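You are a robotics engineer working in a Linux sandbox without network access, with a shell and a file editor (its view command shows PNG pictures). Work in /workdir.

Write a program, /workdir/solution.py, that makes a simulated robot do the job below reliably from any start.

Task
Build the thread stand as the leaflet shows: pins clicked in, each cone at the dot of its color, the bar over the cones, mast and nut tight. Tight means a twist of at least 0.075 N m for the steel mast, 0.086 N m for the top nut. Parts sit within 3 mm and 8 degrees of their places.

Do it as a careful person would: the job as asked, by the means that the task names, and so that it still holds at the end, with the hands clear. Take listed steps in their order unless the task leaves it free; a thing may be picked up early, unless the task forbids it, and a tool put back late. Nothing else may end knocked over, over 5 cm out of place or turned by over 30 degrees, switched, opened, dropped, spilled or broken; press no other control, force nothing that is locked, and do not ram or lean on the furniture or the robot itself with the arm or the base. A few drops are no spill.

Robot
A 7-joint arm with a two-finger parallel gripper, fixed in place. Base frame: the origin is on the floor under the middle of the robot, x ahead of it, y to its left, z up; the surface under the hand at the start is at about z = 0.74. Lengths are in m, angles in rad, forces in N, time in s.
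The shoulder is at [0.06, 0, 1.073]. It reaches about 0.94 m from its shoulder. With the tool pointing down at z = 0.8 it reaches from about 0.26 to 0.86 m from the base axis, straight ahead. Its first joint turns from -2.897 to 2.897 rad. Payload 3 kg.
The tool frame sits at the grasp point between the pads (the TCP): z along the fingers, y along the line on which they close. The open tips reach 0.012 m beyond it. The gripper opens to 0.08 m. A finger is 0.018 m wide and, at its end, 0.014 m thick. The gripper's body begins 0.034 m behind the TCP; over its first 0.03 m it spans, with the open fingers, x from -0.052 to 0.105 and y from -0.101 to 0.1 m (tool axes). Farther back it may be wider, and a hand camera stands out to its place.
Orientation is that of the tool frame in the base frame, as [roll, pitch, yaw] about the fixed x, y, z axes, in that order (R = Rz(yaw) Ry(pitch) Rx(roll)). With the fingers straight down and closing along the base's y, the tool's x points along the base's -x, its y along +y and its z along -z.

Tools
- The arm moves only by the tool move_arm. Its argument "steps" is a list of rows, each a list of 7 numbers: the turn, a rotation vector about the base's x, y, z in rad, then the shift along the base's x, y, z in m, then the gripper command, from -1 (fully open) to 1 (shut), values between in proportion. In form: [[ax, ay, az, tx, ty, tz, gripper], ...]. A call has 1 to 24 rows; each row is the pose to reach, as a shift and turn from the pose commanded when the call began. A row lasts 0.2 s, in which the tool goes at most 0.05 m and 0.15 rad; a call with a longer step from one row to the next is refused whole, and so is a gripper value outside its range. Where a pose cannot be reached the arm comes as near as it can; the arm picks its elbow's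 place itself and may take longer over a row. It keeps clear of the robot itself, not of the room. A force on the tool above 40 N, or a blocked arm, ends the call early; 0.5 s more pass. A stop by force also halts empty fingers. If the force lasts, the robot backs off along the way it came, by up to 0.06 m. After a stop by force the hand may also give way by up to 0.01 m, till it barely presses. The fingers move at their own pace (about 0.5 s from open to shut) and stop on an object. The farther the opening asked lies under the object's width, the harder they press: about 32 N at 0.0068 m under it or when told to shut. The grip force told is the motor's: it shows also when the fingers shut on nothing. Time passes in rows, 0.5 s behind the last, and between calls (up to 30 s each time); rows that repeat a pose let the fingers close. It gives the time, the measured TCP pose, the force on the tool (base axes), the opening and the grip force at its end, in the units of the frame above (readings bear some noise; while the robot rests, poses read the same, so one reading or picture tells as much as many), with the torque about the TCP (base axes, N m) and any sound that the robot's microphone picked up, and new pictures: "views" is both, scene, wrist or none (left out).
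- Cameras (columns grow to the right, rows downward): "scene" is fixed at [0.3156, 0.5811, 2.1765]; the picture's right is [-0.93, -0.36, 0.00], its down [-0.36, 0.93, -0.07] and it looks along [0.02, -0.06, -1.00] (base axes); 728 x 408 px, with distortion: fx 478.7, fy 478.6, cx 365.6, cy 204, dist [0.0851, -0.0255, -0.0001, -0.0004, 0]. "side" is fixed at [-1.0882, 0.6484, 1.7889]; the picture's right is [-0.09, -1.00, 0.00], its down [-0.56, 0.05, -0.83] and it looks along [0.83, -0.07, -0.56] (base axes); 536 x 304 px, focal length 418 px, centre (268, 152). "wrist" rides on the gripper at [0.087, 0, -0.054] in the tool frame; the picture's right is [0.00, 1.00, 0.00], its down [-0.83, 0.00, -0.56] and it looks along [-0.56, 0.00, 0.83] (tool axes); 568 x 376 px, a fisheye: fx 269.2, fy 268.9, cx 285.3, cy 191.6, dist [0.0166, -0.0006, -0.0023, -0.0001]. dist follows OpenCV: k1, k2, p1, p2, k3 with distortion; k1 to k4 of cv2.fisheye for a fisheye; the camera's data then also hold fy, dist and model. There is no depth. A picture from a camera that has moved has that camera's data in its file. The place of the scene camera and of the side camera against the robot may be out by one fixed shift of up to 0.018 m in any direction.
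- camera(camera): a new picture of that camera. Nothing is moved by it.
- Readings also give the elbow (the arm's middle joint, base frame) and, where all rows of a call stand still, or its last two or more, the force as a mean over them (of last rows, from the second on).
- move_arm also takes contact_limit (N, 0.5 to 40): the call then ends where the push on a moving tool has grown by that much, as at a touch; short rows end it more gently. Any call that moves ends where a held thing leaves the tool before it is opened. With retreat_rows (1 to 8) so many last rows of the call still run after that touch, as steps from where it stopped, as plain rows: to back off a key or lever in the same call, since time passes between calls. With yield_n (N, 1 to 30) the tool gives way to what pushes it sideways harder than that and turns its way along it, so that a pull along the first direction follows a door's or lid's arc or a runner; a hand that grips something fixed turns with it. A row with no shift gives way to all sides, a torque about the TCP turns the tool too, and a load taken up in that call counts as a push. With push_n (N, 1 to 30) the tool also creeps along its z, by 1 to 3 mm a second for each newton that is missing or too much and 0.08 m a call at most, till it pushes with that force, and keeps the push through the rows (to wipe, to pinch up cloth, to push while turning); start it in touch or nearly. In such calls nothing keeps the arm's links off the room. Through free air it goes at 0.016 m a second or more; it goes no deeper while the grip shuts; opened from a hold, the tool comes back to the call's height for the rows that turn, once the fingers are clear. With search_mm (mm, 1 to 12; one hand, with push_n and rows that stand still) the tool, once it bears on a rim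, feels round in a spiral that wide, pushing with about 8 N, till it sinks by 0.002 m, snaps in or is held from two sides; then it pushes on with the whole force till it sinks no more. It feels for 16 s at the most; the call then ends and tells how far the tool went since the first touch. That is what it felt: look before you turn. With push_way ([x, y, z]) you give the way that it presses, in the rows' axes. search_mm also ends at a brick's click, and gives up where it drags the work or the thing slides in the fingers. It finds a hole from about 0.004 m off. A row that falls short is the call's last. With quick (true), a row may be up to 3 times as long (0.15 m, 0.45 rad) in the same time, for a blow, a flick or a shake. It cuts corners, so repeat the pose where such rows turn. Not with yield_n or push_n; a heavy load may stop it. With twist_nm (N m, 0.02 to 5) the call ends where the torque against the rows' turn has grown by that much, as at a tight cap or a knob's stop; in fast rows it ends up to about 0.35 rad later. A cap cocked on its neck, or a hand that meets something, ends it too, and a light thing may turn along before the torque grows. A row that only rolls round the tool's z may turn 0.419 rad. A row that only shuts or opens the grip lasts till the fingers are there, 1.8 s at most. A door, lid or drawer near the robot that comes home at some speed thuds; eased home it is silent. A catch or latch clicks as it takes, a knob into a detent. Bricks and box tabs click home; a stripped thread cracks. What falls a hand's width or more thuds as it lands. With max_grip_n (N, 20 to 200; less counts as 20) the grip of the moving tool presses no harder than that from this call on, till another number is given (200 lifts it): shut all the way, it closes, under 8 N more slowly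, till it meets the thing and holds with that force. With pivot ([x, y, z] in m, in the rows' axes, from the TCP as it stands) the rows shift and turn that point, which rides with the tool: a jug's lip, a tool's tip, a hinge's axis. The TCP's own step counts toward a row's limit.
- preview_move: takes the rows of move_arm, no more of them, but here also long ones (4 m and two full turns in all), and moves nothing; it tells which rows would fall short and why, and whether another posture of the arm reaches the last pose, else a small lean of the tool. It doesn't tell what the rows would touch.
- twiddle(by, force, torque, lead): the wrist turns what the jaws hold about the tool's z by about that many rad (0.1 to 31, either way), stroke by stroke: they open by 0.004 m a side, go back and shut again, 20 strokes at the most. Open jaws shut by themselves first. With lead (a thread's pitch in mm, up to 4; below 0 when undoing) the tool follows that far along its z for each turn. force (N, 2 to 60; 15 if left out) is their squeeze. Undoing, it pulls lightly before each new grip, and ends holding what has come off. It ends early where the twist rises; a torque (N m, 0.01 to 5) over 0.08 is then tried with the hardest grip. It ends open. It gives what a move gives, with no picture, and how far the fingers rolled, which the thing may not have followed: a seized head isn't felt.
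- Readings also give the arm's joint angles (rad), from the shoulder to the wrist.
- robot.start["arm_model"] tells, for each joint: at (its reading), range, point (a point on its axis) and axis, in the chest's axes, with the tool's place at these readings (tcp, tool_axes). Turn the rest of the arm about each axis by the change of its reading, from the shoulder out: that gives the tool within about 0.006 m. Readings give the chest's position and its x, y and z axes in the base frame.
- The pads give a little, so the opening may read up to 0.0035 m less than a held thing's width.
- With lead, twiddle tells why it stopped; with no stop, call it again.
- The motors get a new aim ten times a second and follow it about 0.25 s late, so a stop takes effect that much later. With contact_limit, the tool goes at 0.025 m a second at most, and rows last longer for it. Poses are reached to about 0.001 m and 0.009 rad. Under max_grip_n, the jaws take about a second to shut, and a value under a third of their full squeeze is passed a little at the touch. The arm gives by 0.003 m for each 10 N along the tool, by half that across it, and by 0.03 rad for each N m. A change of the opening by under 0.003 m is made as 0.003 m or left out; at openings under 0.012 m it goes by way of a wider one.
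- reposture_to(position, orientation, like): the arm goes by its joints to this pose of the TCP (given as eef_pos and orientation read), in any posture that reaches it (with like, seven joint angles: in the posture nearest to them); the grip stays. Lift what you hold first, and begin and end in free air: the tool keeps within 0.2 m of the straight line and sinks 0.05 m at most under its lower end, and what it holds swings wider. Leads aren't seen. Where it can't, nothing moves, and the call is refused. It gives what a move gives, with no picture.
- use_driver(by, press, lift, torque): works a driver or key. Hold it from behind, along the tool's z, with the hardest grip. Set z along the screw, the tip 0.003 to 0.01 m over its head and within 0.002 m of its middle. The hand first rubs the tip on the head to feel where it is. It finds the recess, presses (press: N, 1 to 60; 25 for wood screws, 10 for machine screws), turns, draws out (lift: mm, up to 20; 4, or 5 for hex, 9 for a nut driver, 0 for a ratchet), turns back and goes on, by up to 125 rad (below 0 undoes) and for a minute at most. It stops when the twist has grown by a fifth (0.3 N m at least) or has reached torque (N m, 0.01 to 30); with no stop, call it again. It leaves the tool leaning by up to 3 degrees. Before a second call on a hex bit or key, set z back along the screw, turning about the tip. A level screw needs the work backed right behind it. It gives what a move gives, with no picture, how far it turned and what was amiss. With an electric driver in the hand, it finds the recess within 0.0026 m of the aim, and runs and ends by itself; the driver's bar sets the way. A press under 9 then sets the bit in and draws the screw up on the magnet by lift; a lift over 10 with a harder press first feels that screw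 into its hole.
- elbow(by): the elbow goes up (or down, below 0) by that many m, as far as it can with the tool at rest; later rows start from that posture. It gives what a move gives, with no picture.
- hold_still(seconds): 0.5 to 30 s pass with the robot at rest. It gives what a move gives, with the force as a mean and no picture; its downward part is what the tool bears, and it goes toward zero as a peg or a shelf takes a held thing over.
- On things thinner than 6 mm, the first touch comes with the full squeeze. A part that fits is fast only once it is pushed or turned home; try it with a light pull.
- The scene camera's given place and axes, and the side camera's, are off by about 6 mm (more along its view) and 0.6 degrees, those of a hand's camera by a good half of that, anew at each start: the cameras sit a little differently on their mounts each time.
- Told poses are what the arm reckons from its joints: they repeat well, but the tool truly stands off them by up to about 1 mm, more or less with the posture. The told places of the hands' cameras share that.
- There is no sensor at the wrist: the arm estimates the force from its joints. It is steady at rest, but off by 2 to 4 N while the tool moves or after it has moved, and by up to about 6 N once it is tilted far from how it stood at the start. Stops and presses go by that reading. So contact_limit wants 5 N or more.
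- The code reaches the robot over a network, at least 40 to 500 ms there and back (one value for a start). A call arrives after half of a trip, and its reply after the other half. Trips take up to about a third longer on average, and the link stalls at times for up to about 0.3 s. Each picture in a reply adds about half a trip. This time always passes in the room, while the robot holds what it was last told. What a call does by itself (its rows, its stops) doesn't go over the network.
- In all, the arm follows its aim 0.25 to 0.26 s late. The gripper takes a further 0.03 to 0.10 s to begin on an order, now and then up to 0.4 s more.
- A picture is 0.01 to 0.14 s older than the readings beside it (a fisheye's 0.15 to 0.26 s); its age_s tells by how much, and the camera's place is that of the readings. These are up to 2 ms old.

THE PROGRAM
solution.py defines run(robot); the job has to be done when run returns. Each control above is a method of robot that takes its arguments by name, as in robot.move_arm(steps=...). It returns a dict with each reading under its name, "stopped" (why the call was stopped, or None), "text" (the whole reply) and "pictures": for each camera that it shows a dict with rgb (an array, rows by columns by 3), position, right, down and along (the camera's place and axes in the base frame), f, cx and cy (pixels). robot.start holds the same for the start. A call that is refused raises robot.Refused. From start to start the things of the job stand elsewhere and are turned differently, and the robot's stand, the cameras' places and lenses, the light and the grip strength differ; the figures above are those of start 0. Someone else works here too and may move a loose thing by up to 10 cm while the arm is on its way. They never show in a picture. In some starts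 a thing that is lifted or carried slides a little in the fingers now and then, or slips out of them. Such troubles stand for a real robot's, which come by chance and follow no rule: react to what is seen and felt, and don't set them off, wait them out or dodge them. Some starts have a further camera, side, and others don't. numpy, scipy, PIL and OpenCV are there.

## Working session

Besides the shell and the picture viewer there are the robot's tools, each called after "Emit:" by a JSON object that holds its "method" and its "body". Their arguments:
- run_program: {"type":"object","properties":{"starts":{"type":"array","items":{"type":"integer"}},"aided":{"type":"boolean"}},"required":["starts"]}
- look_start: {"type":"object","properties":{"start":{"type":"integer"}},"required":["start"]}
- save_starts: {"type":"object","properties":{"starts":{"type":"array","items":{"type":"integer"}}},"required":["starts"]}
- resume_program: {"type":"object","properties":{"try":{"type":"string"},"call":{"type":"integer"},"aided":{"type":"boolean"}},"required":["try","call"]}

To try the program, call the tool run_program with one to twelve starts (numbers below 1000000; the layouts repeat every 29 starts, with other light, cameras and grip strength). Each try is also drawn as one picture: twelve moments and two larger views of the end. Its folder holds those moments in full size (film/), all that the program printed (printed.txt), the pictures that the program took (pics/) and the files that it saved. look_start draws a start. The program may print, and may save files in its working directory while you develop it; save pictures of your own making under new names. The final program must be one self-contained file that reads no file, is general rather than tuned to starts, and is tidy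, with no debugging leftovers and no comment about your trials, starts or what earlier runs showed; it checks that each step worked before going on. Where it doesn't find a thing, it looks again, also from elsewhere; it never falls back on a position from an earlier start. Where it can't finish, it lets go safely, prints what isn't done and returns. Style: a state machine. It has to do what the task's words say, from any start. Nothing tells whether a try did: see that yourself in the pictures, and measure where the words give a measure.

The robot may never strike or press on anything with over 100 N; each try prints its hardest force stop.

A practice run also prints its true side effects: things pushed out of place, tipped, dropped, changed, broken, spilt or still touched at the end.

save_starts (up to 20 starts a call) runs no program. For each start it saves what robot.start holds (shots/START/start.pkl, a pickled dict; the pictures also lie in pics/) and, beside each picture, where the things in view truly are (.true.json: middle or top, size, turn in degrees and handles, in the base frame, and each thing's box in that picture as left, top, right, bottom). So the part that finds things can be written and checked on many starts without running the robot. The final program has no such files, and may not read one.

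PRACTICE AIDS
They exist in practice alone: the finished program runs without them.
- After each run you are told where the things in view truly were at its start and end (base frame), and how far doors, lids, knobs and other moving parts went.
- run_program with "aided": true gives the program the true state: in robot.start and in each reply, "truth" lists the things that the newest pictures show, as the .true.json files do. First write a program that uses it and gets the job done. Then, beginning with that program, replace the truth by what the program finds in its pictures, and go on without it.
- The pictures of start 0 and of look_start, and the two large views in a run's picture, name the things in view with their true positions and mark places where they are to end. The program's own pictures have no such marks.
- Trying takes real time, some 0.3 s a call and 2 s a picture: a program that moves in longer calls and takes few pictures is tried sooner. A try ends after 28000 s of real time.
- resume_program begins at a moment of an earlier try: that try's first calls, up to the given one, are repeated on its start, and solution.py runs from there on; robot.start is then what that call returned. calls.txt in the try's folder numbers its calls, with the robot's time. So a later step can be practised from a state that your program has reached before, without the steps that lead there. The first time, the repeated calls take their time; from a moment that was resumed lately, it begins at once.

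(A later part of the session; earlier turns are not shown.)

```bash
cd /workdir; sed -n 330,620p src/h_build.py; cat src/z_debug.py
```

```text
            return bool(bar_marks(view, thing, 0.003))
        if thing.kind in ROD_IN_RACK:
            return True
        rim = lift(thing.xy + 0.02 * circle(8), thing.top)
        return not view.project(rim)[1].all() or measure_round(view, thing, 0.004) is not None

    def pick(self):
        """Comes down round the part, shuts the jaws on it and lifts it clear."""
        arm, thing, grip = self.arm, self.job.thing, self.job.pick
        handling, depth = HANDLING[thing.kind], grip.position[2]
        above = max(thing.top + 0.024, depth + 0.02)
        self.scene.loose.remove(thing)
        there = self.still_there(self.look_from(self.planner.within_reach(grip.at_height(above))), thing)
        DBG('  there', there, PIC())
        if not there and self.setbacks < 2:
            raise Setback(f"the {thing.kind} is no longer where it was")
        heights = [above - 0.007, (above + depth) / 2 - 0.003, depth + 0.003, depth]
        arm.steer(np.zeros(3), thing.xy, grip.axes, heights, contact_limit=7)
        DBG('  at', (arm.position - grip.position) * 1e3, SWIVEL(self))
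        if np.linalg.norm(arm.position - grip.position) > 0.0025:
            raise Setback(f"the fingers did not get round the {thing.kind}")
        arm.set_jaws(handling.squeeze)
        arm.set_jaws(handling.squeeze, rest=14 if thing.kind == "pad" else 0, views="wrist")
        DBG('  grip', arm.width, arm.reply['grasp_force'], PIC())
        if abs(arm.width - handling.width) > 0.004:
            raise Setback(f"the jaws did not get hold of the {thing.kind}")
        up = unit(arm.axes[2] * [1, 0, 1])
        level = arm.axes.T @ lift(thing.xy - arm.position[:2], 0.0) * [1, 0, 1]
        self.load = Load(thing.kind, level - up * (arm.position[2] - thing.foot),
                         np.column_stack([np.cross([0, 1, 0], up), [0, 1, 0], up]))
        views = [self.view()]
        for _ in range(2):
            stopped = arm.shift(depth + 0.036 - arm.position[2], step=0.006, contact_limit=20, views="wrist")
            views.append(self.view())
            self.check_hold()
            if not stopped:
                self.first_hold = felt_rows(views) if thing.kind == "pad" else None
                return State.SET_DOWN if self.job.station is None else State.CARRY
        raise Setback(f"the {thing.kind} did not come up")

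    def upright(self, yaw, position):
        """The pose at which the load hangs upright."""
        up = self.load.axes[:, 2]
        return Pose(position, yaw, np.arctan2(-up[0], -up[2]))

    def carry(self):
        """Takes the part over its place, looks where the base is now and how the part sits in the hand."""
        scene, job, handling = self.scene, self.job, HANDLING[self.load.kind]
        grip = self.upright(job.place.yaw, job.place.position)
        low = handling.entry + handling.hold_at + 0.03
        centre = lift(scene.base.at(job.station), PLATE)
        for pose in self.viewpoints(centre, scene.landmarks(), grip, max(low, 1.02), scene.obstacles())[:7:3]:
            arrival = self.look_from(pose)
            if scene.track_base(arrival):
                break
        else:
            raise Setback("the base is no longer where it was")
        DBG('  arrive', PIC(), self.arm.width)
        self.arm.raise_elbow()
        over = self.look_from(self.planner.within_reach(replace(grip, position=lift(scene.base.at(job.station), low))))
        scene.track_base(over)
        if self.load.kind == "pad":
            slide = np.abs(felt_rows([arrival, over]) - self.first_hold).max()
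            DBG('  felt', self.first_hold, felt_rows([arrival, over]))
            if slide > 5 + 3 * self.setbacks:
                raise Setback("the pad has slid in the fingers")
        return State.FIT

    # ---- states: fitting it

    @property
    def foot(self):
        """Where the underside of the load is."""
        return self.arm.position + self.arm.axes @ self.load.foot

    def lower(self, z):
        """Lowers the load's underside to z, or till it bears on something; mere rubbing does not stop it."""
        for _ in range(5):
            before = self.foot[2]
            stopped = self.arm.shift(z - before, step=0.003, rest=1, contact_limit=6)
            self.check_hold()
            if not stopped or before - self.foot[2] < 0.0015 or self.foot[2] < z + 0.002:
                break

    def press(self, force, rows, **options):
        self.arm.line(rest=rows, push_n=force, push_way=[0, 0, -1], **options)
        self.check_hold()

    def put_on(self, xy, axes, entry, goal):
        """Lowers the load onto the pin or into the hole at xy, and feels for it if it lands beside."""
        heights = entry + np.array([0.020, 0.013, 0.008, 0.005, 0.0025])
        self.arm.steer(self.load.foot, xy, axes, heights, contact_limit=7)
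        self.check_hold()
        DBG('  over', (self.foot - lift(xy, entry)) * 1e3, SWIVEL(self))
        self.lower(goal)
        DBG('  lowered', (self.foot - lift(xy, entry)) * 1e3)
        if self.foot[2] > entry - 0.0025 > goal and self.load.kind != "pad":
            self.press(8, 3, search_mm=4 + min(self.setbacks, 2))
            DBG('  search', (self.foot - lift(xy, entry)) * 1e3, self.arm.reply['stopped'])
            self.lower(goal)

    def let_go(self):
        opening, self.load = HANDLING[self.load.kind].opening, None
        self.arm.set_jaws(opening)
        self.arm.aim_at_reading()

    def fit(self):
        """Brings the part down to its seat or onto its thread."""
        kind, place = self.load.kind, self.job.place
        handling = HANDLING[kind]
        yaw = place.yaw
        if kind == "bar":
            yaw += wrap(2 * (self.scene.base.yaw - yaw)) / 2
        self.arm.sounds = ""
        self.put_on(self.scene.base.at(self.job.station), self.upright(yaw, place.position).axes, handling.entry,
                    handling.release - (0.003 if handling.release == handling.seat else 0.0))
        if kind in THREAD_PITCH:
            short = self.foot[2] - handling.seat - THREAD_LENGTH
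        elif kind in ("pin", "pad"):
            short = self.foot[2] - handling.entry + 0.007
        else:
            short = self.foot[2] - handling.release
        if short > 0.004:
            raise Setback(f"the {kind} did not go down to its place")
        if kind in THREAD_PITCH:
            return State.TIGHTEN
        if kind == "pin":
            self.click_in()
        self.let_go()
        return State.VERIFY

    def click_in(self):
        for force in (25, 30, 30):
            self.press(force, 7)
            DBG('  press', force, self.arm.sounds, (self.foot[2] - HANDLING['pin'].seat) * 1e3)
            if "snap" in self.arm.sounds or "click" in self.arm.sounds:
                return
        raise Setback("the pin did not click in")

    def screw_down(self, kind):
        """Turns the part in the jaws until it is tight. Returns how far its thread went in."""
        turned = 0.0
        for _ in range(5):
            rolled, tight = self.arm.twiddle(20, THREAD_PITCH[kind])
            DBG('  twiddle', self.arm.position[2], rolled, self.arm.reply.get('heard'), self.arm.reply['stopped'])
            turned += rolled
            if tight:
                break
        self.draw_off(kind)
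        if not tight:
            raise Setback(f"the {kind} did not come tight")
        return turned / (2 * np.pi) * THREAD_PITCH[kind] / 1000

    def draw_off(self, kind):
        """Takes the open hand up from a screwed part and turns the wrist back to the middle of its range."""
        self.arm.set_jaws(HANDLING[kind].opening)
        self.arm.line(self.planner.ceiling(self.arm.pose, self.scene.seated(kind, 0.0).top + 0.035).position, step=0.015)
        self.arm.turn_about(self.arm.aim[:2], self.arm.joints[6] + 0.4)

    def tighten(self):
        """Starts the thread with a quarter turn, then screws the part down until it is tight."""
        arm, kind = self.arm, self.load.kind
        arm.turn_about(self.foot[:2], -np.pi / 2, push_n=5, push_way=[0, 0, -1])
        self.check_hold()
        height = self.foot[2] - HANDLING[kind].seat
        DBG('  quarter', height * 1e3, arm.reply['stopped'])
        if abs(self.job.pick.tilt) > 0.01:
            self.let_go()
            arm.steer(np.zeros(3), self.scene.base.xy, pointing(arm.pose.yaw), [arm.position[2]] * 3)
        self.load = None
        self.scene.fitted.append((kind, 0.0))
        try:
            travel = self.screw_down(kind)
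        finally:
            self.scene.fitted.pop()
        if travel < THREAD_LENGTH / 2:
            raise Setback(f"the {kind} jammed before it was down")
        return State.VERIFY

    def verify(self):
        """Looks whether the part sits where it should, if need be from several sides."""
        scene, kind, station = self.scene, self.job.thing.kind, self.job.station
        scene.fitted.append((kind, station))
        part, grip = scene.seated(kind, station), Pose(self.arm.position, self.arm.pose.yaw)
        if kind in ("bar", "nut"):
            centre, z = lift(part.xy, 0.90), 1.12
            points = [lift(part.at(x), part.top) for x in STATIONS]
        else:
            centre, z = lift(part.xy, PLATE), self.LOOK_HEIGHT
            points = list(lift(part.xy + 1.3 * RADIUS[kind] * circle(6), part.top if kind != "mast" else 0.85))
        poses = self.viewpoints(centre, 2 * points + scene.landmarks(), grip, z, scene.obstacles(but_station=station))
        for pose in poses[:7:3]:
            view = self.look_from(pose)
            scene.track_base(view)
            skew = scene.bar_skew(view) if kind in ("bar", "nut") else 0.0
            if scene.sits(view, kind, station) and skew is not None:
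                break
        else:
            scene.fitted.pop()
            raise Setback(f"the {kind} does not show in its place")
        DBG('  done', PIC(), self.arm.reply['time_s'], 'skew %.1f' % np.degrees(skew) if skew else '')
        self.bar_skew = skew
        if abs(skew) > np.radians(3 if kind == "bar" else 6):
            scene.fitted.pop()
            return State.ALIGN
        self.setbacks = 0
        scene.check(view)
        return State.CHOOSE

    def reach_round(self, thing, xy, yaw):
        """Brings the open hand down round a part that is on the mast."""
        handling = HANDLING[thing.kind]
        z = thing.foot + handling.hold_at
        self.arm.opening = handling.opening
        self.travel(Pose(lift(xy, z + 0.04), yaw))
        if self.arm.steer(np.zeros(3), xy, pointing(yaw), [z + 0.02, z + 0.008, z], contact_limit=7):
            raise Setback(f"the fingers did not get round the {thing.kind}")

    def align(self):
        """Turns the bar over the cones. A nut that is on is eased for that, and tightened again."""
        arm, scene, kind = self.arm, self.scene, self.job.thing.kind
        self.setbacks += 1
        if self.setbacks > 3:
            print("The bar does not stay over the cones.")
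            return State.FINISH
        nut, bar = scene.seated("nut", 0.0), scene.seated("bar", 0.0)
        azimuth = self.planner.polar(nut.xy)[1]
        if kind == "nut":
            self.bar_aim -= self.bar_skew / 2
            self.reach_round(nut, nut.xy, azimuth)
            arm.set_jaws(0.0)
            arm.turn_about(nut.xy, 1.5)
            self.draw_off("nut")
        bar.yaw += self.bar_skew
        yaw = azimuth + 1.0 + wrap(2 * (bar.yaw - azimuth - 1.0)) / 2
        self.reach_round(bar, bar.xy - 0.032 * heading(yaw), yaw)
        arm.set_jaws(0.0, max_grip_n=20)
        arm.turn_about(bar.xy, self.bar_aim - self.bar_skew)
        arm.line(rest=2)
        arm.set_jaws(HANDLING["bar"].opening, max_grip_n=200)
        if kind == "nut":
            self.reach_round(nut, nut.xy, azimuth)
            self.screw_down("nut")
        return State.VERIFY

    # ---- states: when something has gone wrong

    def set_down(self):
        """Stands the load on its new spot, or back where it came from."""
        job, thing = self.job, self.job.thing
        rest = job.place if job.station is None else job.pick
        rest = self.upright(rest.yaw, rest.position)
        entry = RACK if thing.kind in ROD_IN_RACK else TABLE
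        self.travel(self.planner.within_reach(rest.at_height(entry + HANDLING[thing.kind].hold_at + 0.03)))
        self.put_on(rest.position[:2], rest.axes, entry, thing.foot - 0.0005)
        if self.foot[2] > max(entry - 0.01, thing.foot + 0.012):
            raise Setback(f"the {thing.kind} could not be set down")
        thing.xy = self.foot[:2]
        self.let_go()
        self.scene.loose.append(thing)
        self.rise()
        return State.SURVEY if self.setbacks else State.CHOOSE

    def recover(self):
        """Frees the hand and goes back to looking."""
        if self.load and not self.holding():
            self.load = None
        if self.setbacks > self.MOST_SETBACKS + bool(self.load):
            return State.FINISH
        if self.load:
            self.rise()
            return State.SET_DOWN
        if self.job and self.arm.opening < HANDLING[self.job.thing.kind].opening:
            self.arm.set_jaws(HANDLING[self.job.thing.kind].opening)
        self.unwind()
        return State.SURVEY if self.scene.dots else State.EXPLORE

    def finish(self):
        """Lets go of whatever is still held, where it bears on something, and takes the hand clear."""
        if self.load:
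            self.lower(TABLE)
            self.let_go()
        self.rise()
        self.arm.opening = 0.08
        self.travel(self.lookout(self.planner.polar(self.arm.position)[1]))
        return State.END


def run(robot):
    Builder(robot).run()


_N = [0, 0]
np.set_printoptions(precision=2, suppress=True, linewidth=200)
_LOG = [None]
def DBG(*a):
    t = ' '.join(str(round(float(x), 4) if isinstance(x, (float, np.floating)) else x) for x in a).replace('np.float64', '').replace('array', '')
    if _LOG[0]: _LOG[0].write(t + '\n'); _LOG[0].flush()
    else: _print(t)
import builtins
_print = builtins.print
def print(*a):
    _print(*[str(x)[:110] for x in a])
    if _LOG[0]: DBG('>>>', PIC(), *a)
def PIC(): return f'c{_N[0]}/p{_N[1]}'
def SWIVEL(b):
    q = b.arm.reply['joint angles']; pose = b.arm.pose; po = b.planner.posture(pose)
    if po is None: return 'unreach'
    line = unit(po.wrist - b.planner.shoulder); e = np.array(b.arm.reply['elbow']) - b.planner.shoulder
    up = unit(UP - line * line[2]); return 'swivel %.0f' % np.degrees(np.arctan2(e @ np.cross(up, line), e @ up))
class _Counting:
    def __init__(s, r): s.r = r; s.start = r.start; s.Refused = getattr(r, 'Refused', Exception)
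    def __getattr__(s, n):
        f = getattr(s.r, n)
        def g(**k):
            _N[0] += 1
            o = f(**k)
            _N[1] += 'wrist' in (o.get('pictures') or {})
            if 'out of reach' in o['text']: DBG('   !!', _N[0], n, 'out of reach', o['joint angles'])
            if 'left the tool' in o['text'] and 'contact_limit' in k: DBG('   !!', _N[0], n, 'left tool in touch move')
            if _N[0] >= _UNTIL: raise _Stop()
            if o.get('heard') and o['heard'] != 'snap' or o.get('stopped') and 'contact_limit' not in k and 'push_n' not in k and n == 'move_arm': DBG('   !!', _N[0], n, o.get('heard'), o.get('stopped'))
            for t in o.get('truth') or []:
                if t['name'] in ('spool pin',):
                    key = (round(t['centre'][0] / 0.02), round(t['centre'][1] / 0.02)); val = (t['centre'][2], round(t['tilt']))
                    if _TR.get(key) != val: _TR[key] = val; DBG('   **', PIC(), t['name'], t['centre'], t['tilt'], t.get('foot_top_z'))
            return o
        return g
_TR = {}
import pickle, sys, types, io, base64, zlib
_CL = [Scene, Thing, Pose, Load, Job, Planner, Arm, Builder, State]
class _P(pickle.Pickler):
    def persistent_id(s, o):
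        if isinstance(o, type) and o in _CL: return o.__name__
        if isinstance(o, State): return 'State.' + o.name
        if isinstance(o, (_Counting, View)): return 'None'
    def reducer_override(s, o):
        if type(o) in _CL and not isinstance(o, State):
            d = dict(o.__dict__)
            if type(o) is Arm: d['reply'] = {k: v for k, v in d['reply'].items() if k != 'pictures'}
            return (object.__new__, (type(o),), d)
        return NotImplemented
class _U(pickle.Unpickler):
    def persistent_load(s, p): return eval(p)
def _dump(o):
    f = io.BytesIO(); _P(f).dump(o); return f.getvalue()
def _load(b): return _U(io.BytesIO(b)).load()
def CHECKPOINT(b, state):
    if _LOG[0]:
        with open('states.pkl', 'ab') as f: pickle.dump((_N[0], state.name, _dump(b), _N[1]), f)
_RESUME = None
_UNTIL = 1e9
class _Stop(Exception): pass
def run(robot):
    try: _run(robot)
    except _Stop: pass
def _run(robot):
    _LOG[0] = open('debug.txt', 'w')
    r = _Counting(robot)
    if _RESUME is None:
        return Builder(r).run()
    n, name, blob, p = pickle.loads(zlib.decompress(base64.b64decode(_RESUME)))
    b = _load(blob); b.arm.robot = r; b.arm.reply = robot.start; _N[0] = n
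    if 'EXPERIMENT' in globals(): return EXPERIMENT(b)
    b.run(State[name])

def SURVEYED(b):
    c = b.scene
    DBG('survey', PIC(), *[f"{t.kind[:4]}({t.xy[0]:.3f},{t.xy[1]:.3f}" + (f",{np.degrees(t.yaw):.0f})" if t.yaw else f",z{t.foot:.3f})" if t.foot > 0.741 else ")") for t in c.things()[:3] + c.loose])
def CHOSEN(b, merit):
    j = b.job; az = b.planner.polar
    DBG(f'== {j.thing.kind} {j.station} from {j.thing.xy.round(3)} r {az(j.thing.xy)[0]:.2f} tilt {np.degrees(j.pick.tilt):.0f} merit {merit:.2f} rel {np.degrees(wrap(j.pick.yaw - az(j.thing.xy)[1])):.0f} -> {np.degrees(wrap(j.place.yaw - az(j.place.position)[1])):.0f}', j.place.position[:2] if j.station is None else '')
```

```bash
cd /workdir; cat src/g_scene.py; cat dev/dry.py
```

```text
# ---------------------------------------------------------------- what is where

class Scene:
    """The map of the table, and what the pictures say about it."""

    def __init__(self):
        self.mount = np.zeros(6)    # the camera's calibration
        self.table = self.white = self.dots = None      # colours
        self.base = self.rack = self.leaflet = None
        self.loose = []             # parts that are still to be taken, and the spare cones
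        self.fitted = []            # (kind, station) of what is on the base
        self.missed = []            # things that a single view failed to show
        self.ground = []            # places where things have stood, and so there is table

    def open_places(self, kind):
        return sorted((x for x in PLACES[kind] if (kind, x) not in self.fitted), key=abs)

    @property
    def step(self):
        """The kind of part that the leaflet asks for next."""
        return next((kind for kind in ORDER if self.open_places(kind)), None)

    def seated(self, kind, station):
        return Thing(kind, self.base.at(station), self.base.yaw, HANDLING[kind].seat)

    def things(self, but=None, but_station=None):
        standing = [thing for thing in (self.base, self.rack, self.leaflet, *self.loose) if thing and thing is not but]
        return standing + [self.seated(kind, x) for kind, x in self.fitted if x != but_station]

    def obstacles(self, but=None, but_station=None):
        return cloud(self.things(but, but_station))

    def candidates(self, kind, station):
        """The loose parts that would do for the station."""
        things = [thing for thing in self.loose if thing.kind == kind]
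        if kind != "cone" or not things:
            return things
        best = min(things, key=lambda cone: colour_gap(cone.colour, self.dots[station]))
        return [best] if colour_gap(best.colour, self.dots[station]) < 0.3 else []

    # ---- the base

    def landmarks(self):
        """The points by which the base can be told."""
        holes = [lift(self.base.at(x), PLATE) for x in self.open_places("pin")]
        return holes + [lift(self.base.at(x, DOT_OFFSET), PLATE) for x in STATIONS]

    def marks(self, view, base, reach):
        return base_marks(view, base, reach, self.open_places("pin"))

    def track_base(self, view):
        """Brings the base's place up to date from the marks in the view. False if they aren't there."""
        marks = self.marks(view, self.base, 0.006)
        fitted = fit_rigid(self.base, marks)
        shifts = np.array([xy - self.base.at(*own) for own, xy in marks]).reshape(-1, 2)
        DBG('  base', len(marks), ((fitted.xy - self.base.xy) * 1e3, np.degrees(wrap(fitted.yaw - self.base.yaw))) if fitted else (shifts * 1e3).round(1).tolist())
        if fitted:
            self.base = fitted
        elif len(marks) >= 2 and np.ptp(shifts, axis=0).max() < 0.0015:
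            self.base.xy = self.base.xy + shifts.mean(0)
        else:
            return False
        return True

    def measure_base(self, views, base):
        for reach in (0.012, 0.004):
            base = base and fit_rigid(base, [mark for view in views for mark in self.marks(view, base, reach)])
        return base

    def find_base(self, views):
        base = find_long(Plan(views, PLATE), "base", least=0.08)
        return base and orient_base(views, base)

    def calibrate(self, views, base):
        calibration = calibrate(views, base, self.mount)
        if not calibration:
            raise Setback("the camera could not be calibrated on the base")
        self.mount, self.base = calibration
        self.white = plate_colour(views, self.base, 0.09, 0.03)
        self.dots = {x: plate_colour(views, self.base, x, DOT_OFFSET) - self.white for x in STATIONS}

    # ---- the other things

    def map(self, views):
        """Finds everything on the table anew."""
        base = self.measure_base(views, self.base) or self.measure_base(views, self.find_base(views))
        if not base:
            raise Setback("the base is not to be seen")
        self.base = base
        self.leaflet = find_long(Plan(views, TABLE), "leaflet", [base]) or self.leaflet
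        self.rack = find_long(Plan(views, TABLE + HEIGHT["rack"] / 2), "rack") or self.rack
        bar = find_long(Plan(views, TABLE + HEIGHT["bar"]), "bar", [base]) if self.open_places("bar") else None
        self.loose = [bar] if bar else []
        if self.rack and self.open_places("pin"):
            self.rack, rods = find_rods(views, self.rack, bool(self.open_places("mast")))
            self.loose += rods
        large = [thing for thing in (base, self.rack, self.leaflet, bar) if thing]
        for kind in ("cone", "pad", "holder", "nut"):
            margin = RADIUS[kind] + (0.002 if kind == "pad" else -0.006)
            for thing in find_round(views, kind):
                crowded = any(np.linalg.norm(thing.xy - other.xy) < RADIUS[other.kind] + 0.008
                              for other in self.loose if other.kind in SIGHT_HEIGHT)
                if not crowded and not any(other.covers(thing.xy, margin) for other in large):
                    self.loose.append(thing)
        for thing in self.loose:
            if thing.kind == "cone":
                thing.colour = yarn_colour(views, thing) - self.white
        self.ground += [thing.xy for thing in self.things()]
        self.account_for_fallen(views)

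    def account_for_fallen(self, views):
        """A part that fell may have slid down a pin; a pad may also lie askew on something."""
        kind = self.step
        if kind not in ("pad", "holder", "cone"):
            return
        for x in self.open_places(kind):
            if kind != "cone" or not self.candidates(kind, x):
                if sum(self.sits(view, kind, x) for view in views) >= 2:
                    self.fitted.append((kind, x))
        if len(self.candidates("pad", None)) < len(self.open_places("pad")):
            pad = find_felt(views, [thing for thing in self.things() if thing.kind in ("pad", "cone", "nut")])
            self.loose += [pad] if pad else []

    def sits(self, view, kind, station):
        """Whether the view shows a part of this kind in its place on the base."""
        part = self.seated(kind, station)
        if kind in ROD_IN_RACK:
            evidence = rod_evidence([view], part.xy[None], RADIUS[kind], PLATE + 0.015, part.top - 0.025)[0]
            DBG('  rod stands', evidence)
            return True
        if kind == "bar":
            return self.bar_skew(view) is not None
        if kind == "pad":
            xy = find_spot(view, part.xy, part.foot + 0.004, RADIUS["pad"], 0.008, REDNESS)
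        elif kind == "holder":
            toward = unit(view.position[:2] - part.xy)
            flank = view.sample(lift(part.xy + 0.008 * np.array([turn2(a) @ toward for a in (-1.2, -0.6, 0, 0.6, 1.2)]), part.top))
            DBG('  holder', (flank - self.white).round(2).tolist())
            return bool(np.all(flank[:, 2] < 0.3) and np.median(flank[:, 0]) < self.white[0] - 0.15)
        else:
            xy = measure_round(view, part)
        DBG('  sits', None if xy is None else (xy - part.xy) * 1e3)
        return xy is not None and np.linalg.norm(xy - part.xy) < 0.003

    def bar_skew(self, view):
        """How far the bar on the mast is turned from the row of cones, or None if it doesn't show there."""
        for turn in (0.0, 0.1, -0.1, 0.2, -0.2, 0.3, -0.3):
            bar = Thing("bar", self.base.xy, self.base.yaw + turn, HANDLING["bar"].seat)
            bar = fit_rigid(bar, bar_marks(view, bar, 0.008))
            if bar and np.linalg.norm(bar.xy - self.base.xy) < 0.004:
                return wrap(bar.yaw - self.base.yaw)
        return None

    def shows(self, view, point, thing):
        return faces(view, point) and in_sight(view.position, point, self.obstacles(but=thing), 0.02)

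    def gone(self, view, thing):
        """Whether the view shows that the thing is no longer where the map has it."""
        if thing.kind in SIGHT_HEIGHT:
            return (faces(view, lift(thing.xy + 0.03 * circle(8), thing.top))
                    and self.shows(view, lift(thing.xy, thing.top), thing)
                    and measure_round(view, thing) is None and not sightings(view, thing.kind, thing.xy, 0.008))
        if thing.kind == "bar":
            places = thing.at(np.array([-0.135, -0.09, 0.09, 0.135]))
        elif thing.kind == "rack":
            places = thing.at(0.095 * np.array([1, 1, -1, -1]), 0.018 * np.array([1, -1, -1, 1]))
        else:
            return False
        shown = [point for point in lift(places, thing.top) if self.shows(view, point, thing)]
        return len(shown) >= 2 and (material(thing.kind, view.sample(np.array(shown))) < 0.1).sum() >= 2

    def check(self, view):
        """Raises a setback if something has been moved, unless a survey has already disproved that."""
        for thing in self.things():
            disproved = any(np.linalg.norm(thing.xy - other.xy) < 0.012 for other in self.missed)
            if thing.foot == TABLE and not disproved and self.gone(view, thing):
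                self.missed.append(thing)
                raise Setback(f"a {thing.kind} is no longer where it was")

    def free_spots(self, thing):
        """Places on the table with room round them for the thing, the nearest first."""
        hull = cv2.convexHull(np.array(self.ground, np.float32))
        steps = np.arange(-0.4, 0.4, 0.02)
        spots = [xy for xy in np.dstack(np.meshgrid(steps, steps)).reshape(-1, 2) + thing.xy
                 if cv2.pointPolygonTest(hull, xy.tolist(), False) > 0]
        others = self.obstacles(but=thing)
        free = [xy for xy in spots if room(xy, others) > RADIUS[thing.kind] + 0.022]
        return sorted(free, key=lambda xy: np.linalg.norm(xy - thing.xy))
"""dry run: kinematic robot, perfect sight; layouts from the first survey line of runs. usage: dry.py [-v] [-j SEED] layouts"""
import sys,re,time; sys.path.insert(0,'/workdir/dev')
from data import *
from scipy.spatial.transform import Rotation as R
S=load_src(); LOG=[]
S.DBG=lambda *a:LOG.append(' '.join(map(str,a))) if str(a[0]).startswith(('==','   **')) else None
S.print=lambda *a:LOG.append('>>> '+' '.join(map(str,a))); S.SWIVEL=lambda b:''
def layouts():
    L={}
    for f in sorted(glob.glob('/workdir/runs/*/debug.txt')):
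        t=open(f).read(); m=re.search(r'^mount.*\nsurvey (.*)$',t,re.M)
        if m: L[int(f.split('start')[1].split('/')[0])%29]=m.group(1)
    return L
class Robot:
    Refused=KeyError
    def __init__(s,n):
        s.start=pickle.load(open(f'/workdir/shots/{n}/start.pkl','rb')); s.p=np.array(s.start['eef_pos']); s.r=R.from_euler('xyz',s.start['orientation']); s.t=0; s.w=0.08; s.worst=(1,None)
    def rep(s,**k):
        B=s.B; az=B.planner.polar(s.p)[1]; y=s.r.as_matrix()[:,1]
        return {'eef_pos':s.p.tolist(),'orientation':s.r.as_euler('xyz').tolist(),'gripper_width':s.w,'grasp_force':5,'joint angles':[az,0,0,0,0,0,B.planner.roll(az-np.arctan2(-y[0],y[1]))],'stopped':None,'text':'','time_s':s.t,'heard':'snap','ft_force':[0,0,0],**k}
    def move_arm(s,steps,**k):
        a=np.array(steps); assert len(a)<=24; d=np.diff(np.vstack([np.zeros(6),a[:,:6]]),axis=0); assert np.linalg.norm(d[:,3:],axis=1).max()<0.05
        s.p=s.p+a[-1,3:6]; s.r=R.from_rotvec(a[-1,:3])*s.r; s.t+=0.2*len(a)+0.5; w=(1-a[-1,6])*0.04
        s.w=max(w,S.HANDLING[s.B.job.thing.kind].width) if s.B.job else w
        return s.rep()
    def elbow(s,by): return s.rep()
    def reposture_to(s,**k): return s.rep()
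    def twiddle(s,**k): return s.rep(**{'stopped':'torque asked for','fingers rolled':30})
def make(n,line,seed=None):
    rb=Robot(n); B=S.Builder(rb); rb.B=B; c=B.scene; T=truth(n)
    full={k[:4]:k for k in list(S.HEIGHT)+['leaflet']}
    for k,v in re.findall(r'(\w+)\(([^)]*)\)',line):
        v=[float(x) for x in v.split(',') if x[0]!='z']; t=S.Thing(full[k],np.array(v[:2]),np.radians(v[2]) if len(v)>2 else 0.0,0.746 if k in('pin','mast') else S.TABLE)
        if k in('base','rack','leaf'): setattr(c,t.kind,t)
        else: c.loose.append(t)
    c.dots={}
    for i,col in enumerate(('yellow','green','red','blue')): c.dots[S.STATIONS[i]]=np.r_[0,S.heading(i)]
    for t in c.loose:
        if t.kind=='cone':
            t.colour=np.zeros(3)
            for i,col in enumerate(('yellow','green','red','blue')):
                if any(u['name'].startswith(col) and np.linalg.norm(t.xy-u['centre'][:2])<0.01 for u in T): t.colour=c.dots[S.STATIONS[i]]
    c.ground=[t.xy for t in c.things()]; az=[B.planner.polar(x)[1] for x in c.ground]; B.span=min(az),max(az)
    if seed is not None:
        g=np.random.default_rng(seed*100+n)
        for t in c.loose:
            if t.kind in S.SIGHT_HEIGHT:
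                for _ in range(5):
                    xy=t.xy+g.uniform(0,0.1)*S.heading(g.uniform(0,6.3))
                    if S.room(xy,c.obstacles(but=t))>S.RADIUS[t.kind]+0.02 and 0.33<B.planner.polar(xy)[0]<0.87: t.xy=xy; break
    return B
class V:
    def sample(s,p): return np.ones(p.shape)
S.Builder.view=lambda s:V(); S.Scene.check=lambda s,v:None; S.Scene.track_base=lambda s,v:True; S.Scene.sits=lambda *a:True; S.Scene.bar_skew=lambda s,v:0.0
S.Builder.still_there=lambda *a:True; S.measure_round=lambda v,t,*a:t.xy; S.find_rod=lambda v,xy,*a:(xy,1); S.bar_marks=lambda v,b,r:[((x,0),b.at(x)) for x in S.STATIONS]; S.felt_rows=lambda v:np.zeros(2)
def _map(c,views):
    B=CUR[0]; j=B.job
    if j and j.thing not in c.loose and (j.thing.kind,j.station) not in c.fitted:
        if j.station is None: j.thing.xy=j.thing.xy+(j.place.position-j.pick.position)[:2]; j.thing.foot=S.TABLE
        c.loose.append(j.thing)
S.Scene.map=_map; CUR=[0]
if __name__=='__main__':
    a=sys.argv[1:]; verbose='-v' in a; seed=None
    if '-j' in a: i=a.index('-j'); seed=int(a[i+1]); del a[i:i+2]
    L=layouts()
    for n in [int(x) for x in a if x!='-v'] or sorted(L):
        LOG.clear(); B=CUR[0]=make(n,L[n],seed); t=time.time(); B.run(S.State.CHOOSE)
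        m=[float(x) for l in LOG for x in re.findall(r'merit (\d\S+)',l)]
        print(n,f'robot {B.arm.robot.t:.0f}s cpu {time.time()-t:.0f}s least merit {min(m):.2f}',LOG[-1]); seen=set()
        for i,l in enumerate(LOG[:-1]):
            if verbose or (l.startswith('>>>') or ' None ' in l) and l not in seen:
                seen.add(l); print('    ',(LOG[i-1][:75]+' ' if l.startswith('>>>') else '')+l)
```

```bash
cd /workdir; cat src/c_find.py src/d_measure.py; cat dev/build.sh dev/resume.py dev/brief.py
```

```text
# ---------------------------------------------------------------- finding the parts

@dataclass(eq=False)
class Thing:
    kind: str
    xy: np.ndarray
    yaw: float = 0.0
    foot: float = TABLE                     # height of its underside
    colour: np.ndarray = None

    def at(self, along, across=0.0):
        """A point given in the thing's own axes."""
        return self.xy + np.stack(np.broadcast_arrays(along, across), -1) @ turn2(self.yaw).T

    def own(self, xy):
        """A point of the table, in the thing's own axes."""
        return (xy - self.xy) @ turn2(self.yaw)

    def covers(self, xy, margin):
        """Whether the point lies on this base, rack, bar or leaflet, or within the margin round it."""
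        along, across = self.own(xy)
        if self.kind == "leaflet":
            return abs(along) < LEAFLET_SIZE[0] / 2 + margin and -margin < across < 0.4
        return abs(along) < SIZE[self.kind][0] / 2 + margin and abs(across) < SIZE[self.kind][1] / 2 + margin

    @property
    def top(self):
        return self.foot + HEIGHT[self.kind]


SIGHT_HEIGHT = {"pad": 0.006, "holder": 0.032, "cone": 0.113, "nut": 0.009}


def likeness(kind, ring):
    """Above 0 where a round part of this kind shows. ring(r) gives the colours round each place."""
    centre = ring(0.0)[0]
    if kind == "cone":
        tube, yarn = ring(0.009)[..., 0], ring(0.015)[..., 0]
        dimmest = np.sort(tube, 0)[1]
        return np.minimum.reduce([dimmest - centre[..., 0] - 0.6, dimmest + 0.15,
                                  tube.mean(0) - yarn.mean(0) - 0.2])
    if kind == "holder":
        rim, around = ring(0.008), ring(0.034)
        grey = rim.mean(0)
        table = np.sort(around[..., 1], 0)[2]
        return np.minimum.reduce([rim[..., 0].min(0) - centre[..., 0] - 0.4, grey[..., 0] + 0.9,
                                  10 * (grey[..., 1] - 0.06), 10 * (0.45 - grey[..., 1]),
                                  10 * (0.3 - np.abs(grey[..., 2])), 10 * (0.14 - table)])
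    if kind == "pad":
        felt, around = ring(0.019), ring(0.036)[..., 2]
        return np.minimum(felt[..., 2].min(0) - np.maximum(np.sort(around, 0)[-2], 0.1) - 0.2,
                          felt[..., 0].mean(0) - centre[..., 0] - 0.1)
    cap, around = ring(0.007), ring(0.025)[..., 2]
    return np.minimum(cap[..., 2].min(0) - np.maximum(np.sort(around, 0)[-2], 0.1) - 0.15,
                      centre[..., 0] - cap[..., 0].mean(0) + 0.3)


def sightings(view, kind, near=None, reach=0.4, foot=TABLE):
    """Places where one view shows a round part of this kind, the likeliest first."""
    cell, z = 0.002, foot + SIGHT_HEIGHT[kind]
    near = view.position[:2] if near is None else near
    steps = np.arange(-reach - 0.04, reach + 0.04, cell)
    places = np.dstack(np.meshgrid(steps, steps)) + near
    colours = view.sample(lift(places, z))

    def ring(radius):
        shifts = np.round(circle(8) * radius / cell).astype(int) if radius else [(0, 0)]
        return np.array([np.roll(colours, (-dy, -dx), (0, 1)) for dx, dy in shifts])

    score = np.nan_to_num(likeness(kind, ring), nan=-1.0)
    score[np.abs(places - near).max(-1) > reach] = -1.0
    count, labels = cv2.connectedComponents((score > 0).astype(np.uint8))
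    found = []
    for label in range(1, count):
        weights = score[labels == label]
        found.append((weights.max(), weights @ places[labels == label] / weights.sum()))
    return [xy for _, xy in sorted(found, key=lambda item: -item[0])]


def faces(view, points):
    """Whether the view looks steeply enough at the points, and has them all in the picture."""
    offset = points - view.position
    steep = np.linalg.norm(offset[..., :2], axis=-1) < -1.1 * offset[..., 2]
    return bool(np.all(steep & view.project(points)[1]))


def ramp(values, low, high):
    return np.clip((values - low) / (high - low), 0.0, 1.0)


def material(kind, colours):
    """From 0 to 1: how much the colours are those of the plate, the leaflet, the rack or the bar."""
    light, warmth, redness = np.moveaxis(colours, -1, 0)
    if kind == "rack":
        return (ramp(warmth, 0.4, 0.55) * ramp(warmth, 1.25, 1.1) * ramp(redness, 0.6, 0.5)
                * ramp(light, -0.8, -0.6))
    if kind == "bar":
        return ramp(light, -0.25, -0.6) * ramp(np.abs(redness), 0.45, 0.3) * ramp(warmth, -0.1, 0.05)
    return ramp(light, 0.0, 0.2) * ramp(warmth, 0.06, 0.16) * ramp(warmth, 0.7, 0.55)


def stencils(kind, along, across):
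    """Two sets of weights over a thing's own plane: on it, and on the bare table round it."""
    if kind == "leaflet":
        half_length, half_width = LEAFLET_SIZE[0] / 2, 0.012
        across = across - half_width
    else:
        half_length, half_width = np.array(SIZE[kind]) / 2
    past_end, past_side = np.abs(along) - half_length, np.abs(across) - half_width
    gap = 0.010 if kind == "rack" else 0.002
    inside = (past_end < 0) & (past_side < 0)
    ends = (past_end > gap) & (past_end < gap + 0.014) & (past_side < 0)
    sides = (past_side > gap) & (past_side < gap + 0.014) & (past_end < 0)
    if kind == "leaflet":
        sides &= across < 0
    return inside / inside.sum(), 0.35 * ends / ends.sum() + 0.65 * sides / sides.sum()


def find_long(plan, kind, avoid=(), least=0.25):
    """The best fit of a thing's outline in a plan, or None."""
    shrink = 2
    cell = plan.cell * shrink
    stuff = material(kind, plan.colours)
    bare = ramp(np.abs(plan.colours[..., 1]), 0.25, 0.1) * (1 - stuff) * plan.seen
    for thing in avoid:
        length, width = np.array(SIZE[thing.kind]) / 2 + 0.012
        corners = thing.at(length * np.array([1, 1, -1, -1]), width * np.array([1, -1, -1, 1]))
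        cv2.fillConvexPoly(stuff, np.round((corners - plan.corner) / plan.cell).astype(np.int32), 0.0)
    maps = [cv2.blur(image.astype(np.float32), (3, 3))[::shrink, ::shrink] for image in (stuff, bare)]
    half = int((0.24 if kind == "leaflet" else SIZE[kind][0] / 2 + 0.04) / cell)
    grid = np.dstack(np.meshgrid(*[np.arange(-half, half + 1) * cell] * 2))
    best, found = least, None
    for yaw in np.radians(np.arange(0, 360 if kind == "leaflet" else 180, 2)):
        weights = stencils(kind, *np.moveaxis(grid @ turn2(yaw), -1, 0))
        on, off = (cv2.filter2D(image, -1, kernel.astype(np.float32), borderType=cv2.BORDER_CONSTANT)
                   for image, kernel in zip(maps, weights))
        _, score, _, (column, row) = cv2.minMaxLoc(on * on * off)
        if score > best:
            best, found = score, Thing(kind, plan.place(column * shrink, row * shrink), yaw)
    return found


# ---------------------------------------------------------------- measuring them

BRIGHTNESS, REDNESS, ANY_COLOUR = np.array([1.0, 0, 0]), np.array([0, 0, 1.0]), np.ones(3)


def find_spot(view, xy, z, radius, reach, channels, least=0.3):
    """The middle of a round mark (a hole, a dot, an eyelet) within reach of xy, or None."""
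    steps = np.linspace(-reach, reach, 2 * int(np.ceil(4 * reach / radius)) + 1)
    places = np.dstack(np.meshgrid(steps, steps)).reshape(-1, 1, 2) + xy
    inner = view.sample(lift(places + 0.7 * radius * circle(8), z)) * channels
    outer = view.sample(lift(places + 1.45 * radius * circle(8), z)) * channels
    step = inner - outer
    mean = step.mean(1, keepdims=True)
    contrast = np.sort((step * mean).sum(-1) / np.maximum(np.linalg.norm(mean, axis=-1), 1e-6), 1)[:, :3].mean(1)
    contrast = np.nan_to_num(contrast)
    if contrast.max() < least:
        return None
    centre, spokes = places[contrast.argmax(), 0], circle(32)
    radii = radius * np.linspace(1.5, 0.4, 23)
    for _ in range(3):
        profile = view.sample(lift(centre + spokes[:, None] * radii[:, None], z)) * channels
        if not np.isfinite(profile).all():
            return None
        change = np.linalg.norm(profile - profile[:, :2].mean(1, keepdims=True), axis=-1)
        change /= np.maximum(change.max(1, keepdims=True), 1e-6)
        index = np.maximum((change > 0.5).argmax(1), 1)
        before, after = change[np.arange(32), index - 1], change[np.arange(32), index]
        edge = radii[index - 1] + (radii[1] - radii[0]) * (0.5 - before) / np.maximum(after - before, 1e-3)
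        terms, weights = np.c_[spokes, np.ones(32)], np.ones(32)
        for _ in range(5):
            fit = np.linalg.lstsq(terms * weights[:, None], edge * weights, rcond=None)[0]
            error = np.abs(terms @ fit - edge)
            weights = 1 / np.sqrt(1 + (error / (0.1 * radius)) ** 2)
        centre = centre + fit[:2]
    is_round = 0.6 * radius < fit[2] < 1.35 * radius and np.percentile(error, 75) < 0.15 * radius
    return centre if is_round and np.abs(centre - xy).max() < reach + 0.3 * radius else None


def measure_round(view, thing, reach=0.006):
    """Where a pad, holder, cone or nut stands, by its hole or, for the nut, by its outline."""
    if thing.kind == "nut":
        return find_spot(view, thing.xy, thing.foot + HEIGHT["nut"] / 2, RADIUS["nut"], reach, REDNESS, 0.15)
    hole = {"pad": 0.0058, "holder": 0.0049, "cone": 0.0067}[thing.kind]
    return find_spot(view, thing.xy, thing.top, hole, reach, BRIGHTNESS, 0.2)


def find_round(views, kind):
    """Round parts that stand on the table: those on which views from different places agree."""
    z = TABLE + SIGHT_HEIGHT[kind]
    seen = [(index, xy) for index, view in enumerate(views) for xy in sightings(view, kind)
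            if faces(view, lift(xy, z))]
    found = []
    while seen:
        places = np.array([xy for _, xy in seen])
        close = np.linalg.norm(places[:, None] - places, axis=-1) < 0.007
        group = close[close.sum(1).argmax()]
        xy = np.median(places[group], 0)
        voters = {index for (index, _), member in zip(seen, group) if member}
        seen = [item for item in seen if np.linalg.norm(item[1] - xy) > 0.012]
        possible = sum(faces(view, lift(xy + 0.036 * circle(8), z)) for view in views)
        spread = np.ptp([views[index].position for index in voters], axis=0).max()
        if len(voters) >= max(2, 0.4 * possible) and spread > 0.08:
            measured = [measure_round(views[index], Thing(kind, xy)) for index in voters]
            measured = np.array([place for place in measured if place is not None]).reshape(-1, 2)
            if len(measured) >= 2 and np.sort(np.linalg.norm(measured - np.median(measured, 0), axis=1))[1] < 0.002:
                found.append(Thing(kind, np.median(measured, 0)))
    return found


def fit_rigid(thing, marks):
    """The thing, shifted and turned so that its marks (own place, measured place) agree; or None."""
    while len(marks) >= 3:
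        own, measured = (np.array(side) for side in zip(*marks))
        a, b = own - own.mean(0), measured - measured.mean(0)
        yaw = np.arctan2((a[:, 0] * b[:, 1] - a[:, 1] * b[:, 0]).sum(), (a * b).sum())
        fitted = Thing(thing.kind, measured.mean(0) - turn2(yaw) @ own.mean(0), yaw, thing.foot)
        errors = np.linalg.norm(fitted.at(*own.T) - measured, axis=1)
        if errors.max() < 0.0015:
            return fitted if np.ptp(own[:, 0]) > 0.1 else None
        marks = [mark for mark, error in zip(marks, errors) if error < errors.max()]
    return None


def base_marks(view, base, reach, holes=STATIONS):
    """The colour dots and the open holes of the plate that the view shows."""
    wanted = [((x, DOT_OFFSET), 0.007, ANY_COLOUR) for x in STATIONS] + [((x, 0.0), 0.0035, BRIGHTNESS) for x in holes]
    marks = [(own, find_spot(view, base.at(*own), PLATE, radius, reach, channels)) for own, radius, channels in wanted]
    return [mark for mark in marks if mark[1] is not None]


def bar_marks(view, bar, reach):
    marks = [((x, 0.0), find_spot(view, bar.at(x), bar.top, 0.005, reach, BRIGHTNESS)) for x in STATIONS]
    return [mark for mark in marks if mark[1] is not None]


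def orient_base(views, base):
    """The base, turned so that its dots lie on the side where the views show them; or None."""
    options = [Thing("base", base.xy, base.yaw + turn) for turn in (0.0, np.pi)]
    counts = [sum(len(base_marks(view, option, 0.012, ())) for view in views) for option in options]
    return options[int(np.argmax(counts))] if max(counts) >= 3 + 2 * min(counts) else None


def calibrate(views, base, mount):
    """How the camera sits on the hand, and where the base is, from the plate's marks in all views."""
    for reach in (0.014, 0.003):
        marks = [(view, base_marks(view, base, reach)) for view in views]
        marks = [(view, np.array([own for own, _ in found]),
                  view.project(lift([xy for _, xy in found], PLATE))[0]) for view, found in marks if len(found) >= 3]
        if len(marks) < 4:
            return None

        def errors(x):
            plate = Thing("base", x[6:8], x[8])
            parts = [x[:3] / 0.02, x[3:6] / 0.05]
            for view, own, pixels in marks:
                view.remount(x[:6])
                parts.append((view.project(lift(plate.at(*own.T), PLATE))[0] - pixels).ravel())
            return np.concatenate(parts)

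        result = least_squares(errors, np.r_[mount, base.xy, base.yaw], loss="soft_l1", f_scale=0.4, x_scale=0.001)
        mount, base = result.x[:6], Thing("base", result.x[6:8], result.x[8])
        for view in views:
            view.remount(mount)
    return (mount, base) if np.median(np.abs(result.fun)) < 0.6 else None


def rod_evidence(views, places, radius, low, high):
    """How well the two edges of an upright rod at each place show, from 0 to 1, over the views."""
    heights = np.linspace(low, high, 9)[:, None, None]
    offsets = np.array([-radius - 0.0015, -radius + 0.0015, radius - 0.0015, radius + 0.0015])[:, None, None]
    total, weights = 0.0, 1e-6
    for view in views:
        way = places - view.position[:2]
        distance = np.linalg.norm(way, axis=-1)
        across = way[:, ::-1] * [-1, 1] / np.maximum(distance, 1e-6)[:, None]
        colours = view.sample(lift(np.broadcast_to(places + offsets * across, (9, 4, len(places), 2)), heights))
        steps = np.linalg.norm((colours[:, [0, 3]] - colours[:, [1, 2]]) * [1.0, 2.0, 1.0], axis=-1)
        edges = np.tanh(steps / 0.5)
        shown = np.isfinite(edges).all(1)
        sides = np.where(shown[:, None], edges, 0.0).sum(0) / np.maximum(shown.sum(0), 1)
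        weight = shown.mean(0) * ramp(distance / (view.position[2] - low), 0.15, 0.35)
        total, weights = total + weight * np.sqrt(sides[0] * sides[1]), weights + weight
    return total / weights


def find_rod(views, xy, radius, low, high, reach=0.005):
    """An upright rod within reach of xy, from views that see it from different sides, and its evidence."""
    steps = np.arange(-reach, reach + 1e-6, 0.0005)
    places = np.dstack(np.meshgrid(steps, steps)).reshape(-1, 2) + xy
    evidence = rod_evidence(views, places, radius, low, high)
    weights = np.maximum(evidence - 0.85 * evidence.max(), 1e-9)
    weights *= np.linalg.norm(places - places[evidence.argmax()], axis=1) < 0.003
    return weights @ places / weights.sum(), evidence.max()


# A rod's radius, and the heights between which it shows best
ROD_IN_RACK = {"pin": (RADIUS["pin"], RACK + 0.008, RACK + 0.052),
               "mast": (RADIUS["mast"], RACK + 0.075, RACK + 0.165)}


def find_rods(views, rack, has_mast):
    """The rack, placed more closely by the rods that stand in it, and those rods."""
    cell, half_length, half_width = 0.001, 0.12, 0.035
    along, across = np.meshgrid(np.arange(-half_length, half_length, cell), np.arange(-half_width, half_width, cell))
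    places = rack.at(along, across).reshape(-1, 2)
    views = [view for view in views if faces(view, lift(rack.xy, RACK))]
    slots = [("pin", x) for x in RACK_PINS] + [("mast", RACK_MAST)] * has_mast
    maps = {kind: rod_evidence(views, places, *ROD_IN_RACK[kind]).reshape(along.shape) for kind in ROD_IN_RACK}
    shifts, turns = np.arange(-0.016, 0.0161, cell), np.radians(np.arange(-8, 8.1, 0.5))
    dx, dy, turn = np.meshgrid(shifts, shifts, np.r_[turns, turns + np.pi])
    score = -np.hypot(dx, dy)
    for kind, x in slots:
        column = np.round((dx + x * np.cos(turn) + half_length) / cell).astype(int)
        row = np.round((dy + x * np.sin(turn) + half_width) / cell).astype(int)
        score += maps[kind][row, column] ** 2
    best = np.unravel_index(score.argmax(), score.shape)
    rack = Thing("rack", rack.at(dx[best], dy[best]), rack.yaw + turn[best])
    rods = []
    for kind, x in slots:
        xy, evidence = find_rod(views, rack.at(x), *ROD_IN_RACK[kind], reach=0.003)
        if evidence > 0.4:
            rods.append(Thing(kind, xy, rack.yaw, TABLE + 0.006))
    return rack, rods


def yarn_colour(views, cone):
    samples = []
    for view in views:
        slant = np.linalg.norm(cone.xy - view.position[:2]) / (view.position[2] - cone.top)
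        if 0.3 < slant < 1.2:
            samples.extend(view.sample(lift(np.tile(cone.xy, (5, 1)), cone.foot + np.linspace(0.03, 0.06, 5))))
    return middle(np.array(samples)) if samples else np.full(3, np.nan)


def plate_colour(views, base, along, across):
    points = lift(base.at(along, across) + 0.003 * circle(8), PLATE)
    return middle(np.concatenate([view.sample(points) for view in views]))


def colour_gap(yarn, dot):
    """How unlike a cone's yarn and a dot are, by hue; both are given relative to the white plate."""
    if not np.linalg.norm(yarn[1:]) > 0.3:
        return np.pi
    return abs(wrap(np.arctan2(yarn[2], yarn[1]) - np.arctan2(dot[2], dot[1])))



def find_felt(views, known):
    """A pad that does not lie flat on the table: the reddest disc apart from the known things, or None."""
    best, found = 0.6, None
    for z in np.arange(TABLE + 0.008, RACK + 0.012, 0.006):
        plan = Plan(views, z)
        red = ramp(plan.colours[..., 2], 0.45, 0.7).astype(np.float32)
        for thing in known:
            centre = np.round((thing.xy - plan.corner) / plan.cell).astype(int)
            cv2.circle(red, centre.tolist(), round(RADIUS[thing.kind] / plan.cell), 0.0, -1)
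        disc = cv2.getStructuringElement(cv2.MORPH_ELLIPSE, (25, 25)).astype(np.float32)
        _, score, _, (column, row) = cv2.minMaxLoc(cv2.filter2D(red, -1, disc / disc.sum()))
        if score > best:
            best, found = score, Thing("pad", plan.place(column, row), foot=max(z - HEIGHT["pad"], TABLE + 0.004))
    return found


def felt_rows(views):
    """The first and last rows of the pictures that a held pad covers in all of them."""
    centre = int(views[0].picture["cx"])
    columns = np.r_[centre - 28:centre - 20, centre + 22:centre + 30]
    red = np.all([np.median(view.colours[:, columns, 2], 1) > 0.5 for view in views], 0)
    runs = np.flatnonzero(np.diff(np.r_[0, red, 0])).reshape(-1, 2)
    return max(runs, key=np.ptp, default=np.zeros(2, int))
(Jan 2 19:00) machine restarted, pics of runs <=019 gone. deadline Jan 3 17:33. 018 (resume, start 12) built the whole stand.
019 findings: 28: 124 N hit in explore's calibration looks; 19: pose after twiddle outside roll model; 3: pin lost on lift, false 'rack gone';
pad/bar 'did not go down' (3,11,25,27); 25 nut; 4: pad missed pin unnoticed; 0,27: no base marks with load; 0,11 far pads
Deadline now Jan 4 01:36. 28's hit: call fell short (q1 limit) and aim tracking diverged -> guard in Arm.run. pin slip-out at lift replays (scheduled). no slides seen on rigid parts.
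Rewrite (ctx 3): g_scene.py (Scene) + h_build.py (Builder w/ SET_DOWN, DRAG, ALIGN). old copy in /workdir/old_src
#!/bin/bash
cd /workdir; cat src/[a-z]_*.py > solution.py; python3 -c "import ast;ast.parse(open('solution.py').read())" && wc -l solution.py
# usage: resume.py RUN [CALL [STATE] [experiment.py]] : builds solution.py that goes on from that checkpoint
import sys,pickle,glob,base64,zlib,subprocess
def states(run):
    f=open(glob.glob(f'/workdir/runs/{run}*')[0]+'/states.pkl','rb'); L=[]
    while True:
        try: L.append(pickle.load(f))
        except EOFError: return L
if __name__=='__main__':
    L=states(sys.argv[1])
    if len(sys.argv)<3: print(' '.join(f'{n}:{s[:4]}' for n,s,_,_ in L)); sys.exit()
    c=int(sys.argv[2]); want=[a for a in sys.argv[3:] if a.isupper()]
    item=[x for x in L if x[0]<=c and (not want or x[1]==want[0])][-1]
    subprocess.run('/workdir/dev/build.sh')
    with open('/workdir/solution.py','a') as f:
        f.write('\n_RESUME = %r\n'%base64.b64encode(zlib.compress(pickle.dumps(item))))
        for a in sys.argv[3:]:
            if a.startswith('until='): f.write(f'_UNTIL = {a[6:]}\n')
            if a.endswith('.py'): f.write(open(a).read())
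    print('resume at call',item[0],item[1])
# usage: brief.py RUNPREFIX... : the noteworthy lines of debug.txt
import sys,glob,re
for pre in sys.argv[1:]:
  for r in sorted(glob.glob(f'/workdir/runs/{pre}*')):
    print('---',r.split('/')[-1]); job=''; shown=False
    for l in open(r+'/debug.txt'):
        l=l.rstrip()
        if l.startswith('=='): job=l; shown=False; continue
        if re.match(r'\s*(>>>|!!|SKIP|search|lost|\*\*)',l) or 'verify None' in l or job.startswith(('== nut','== bar')) and 'verify' in l:
            if not shown and job: print(job[:70]); shown=True
            print('  ',l.strip()[:150])
```

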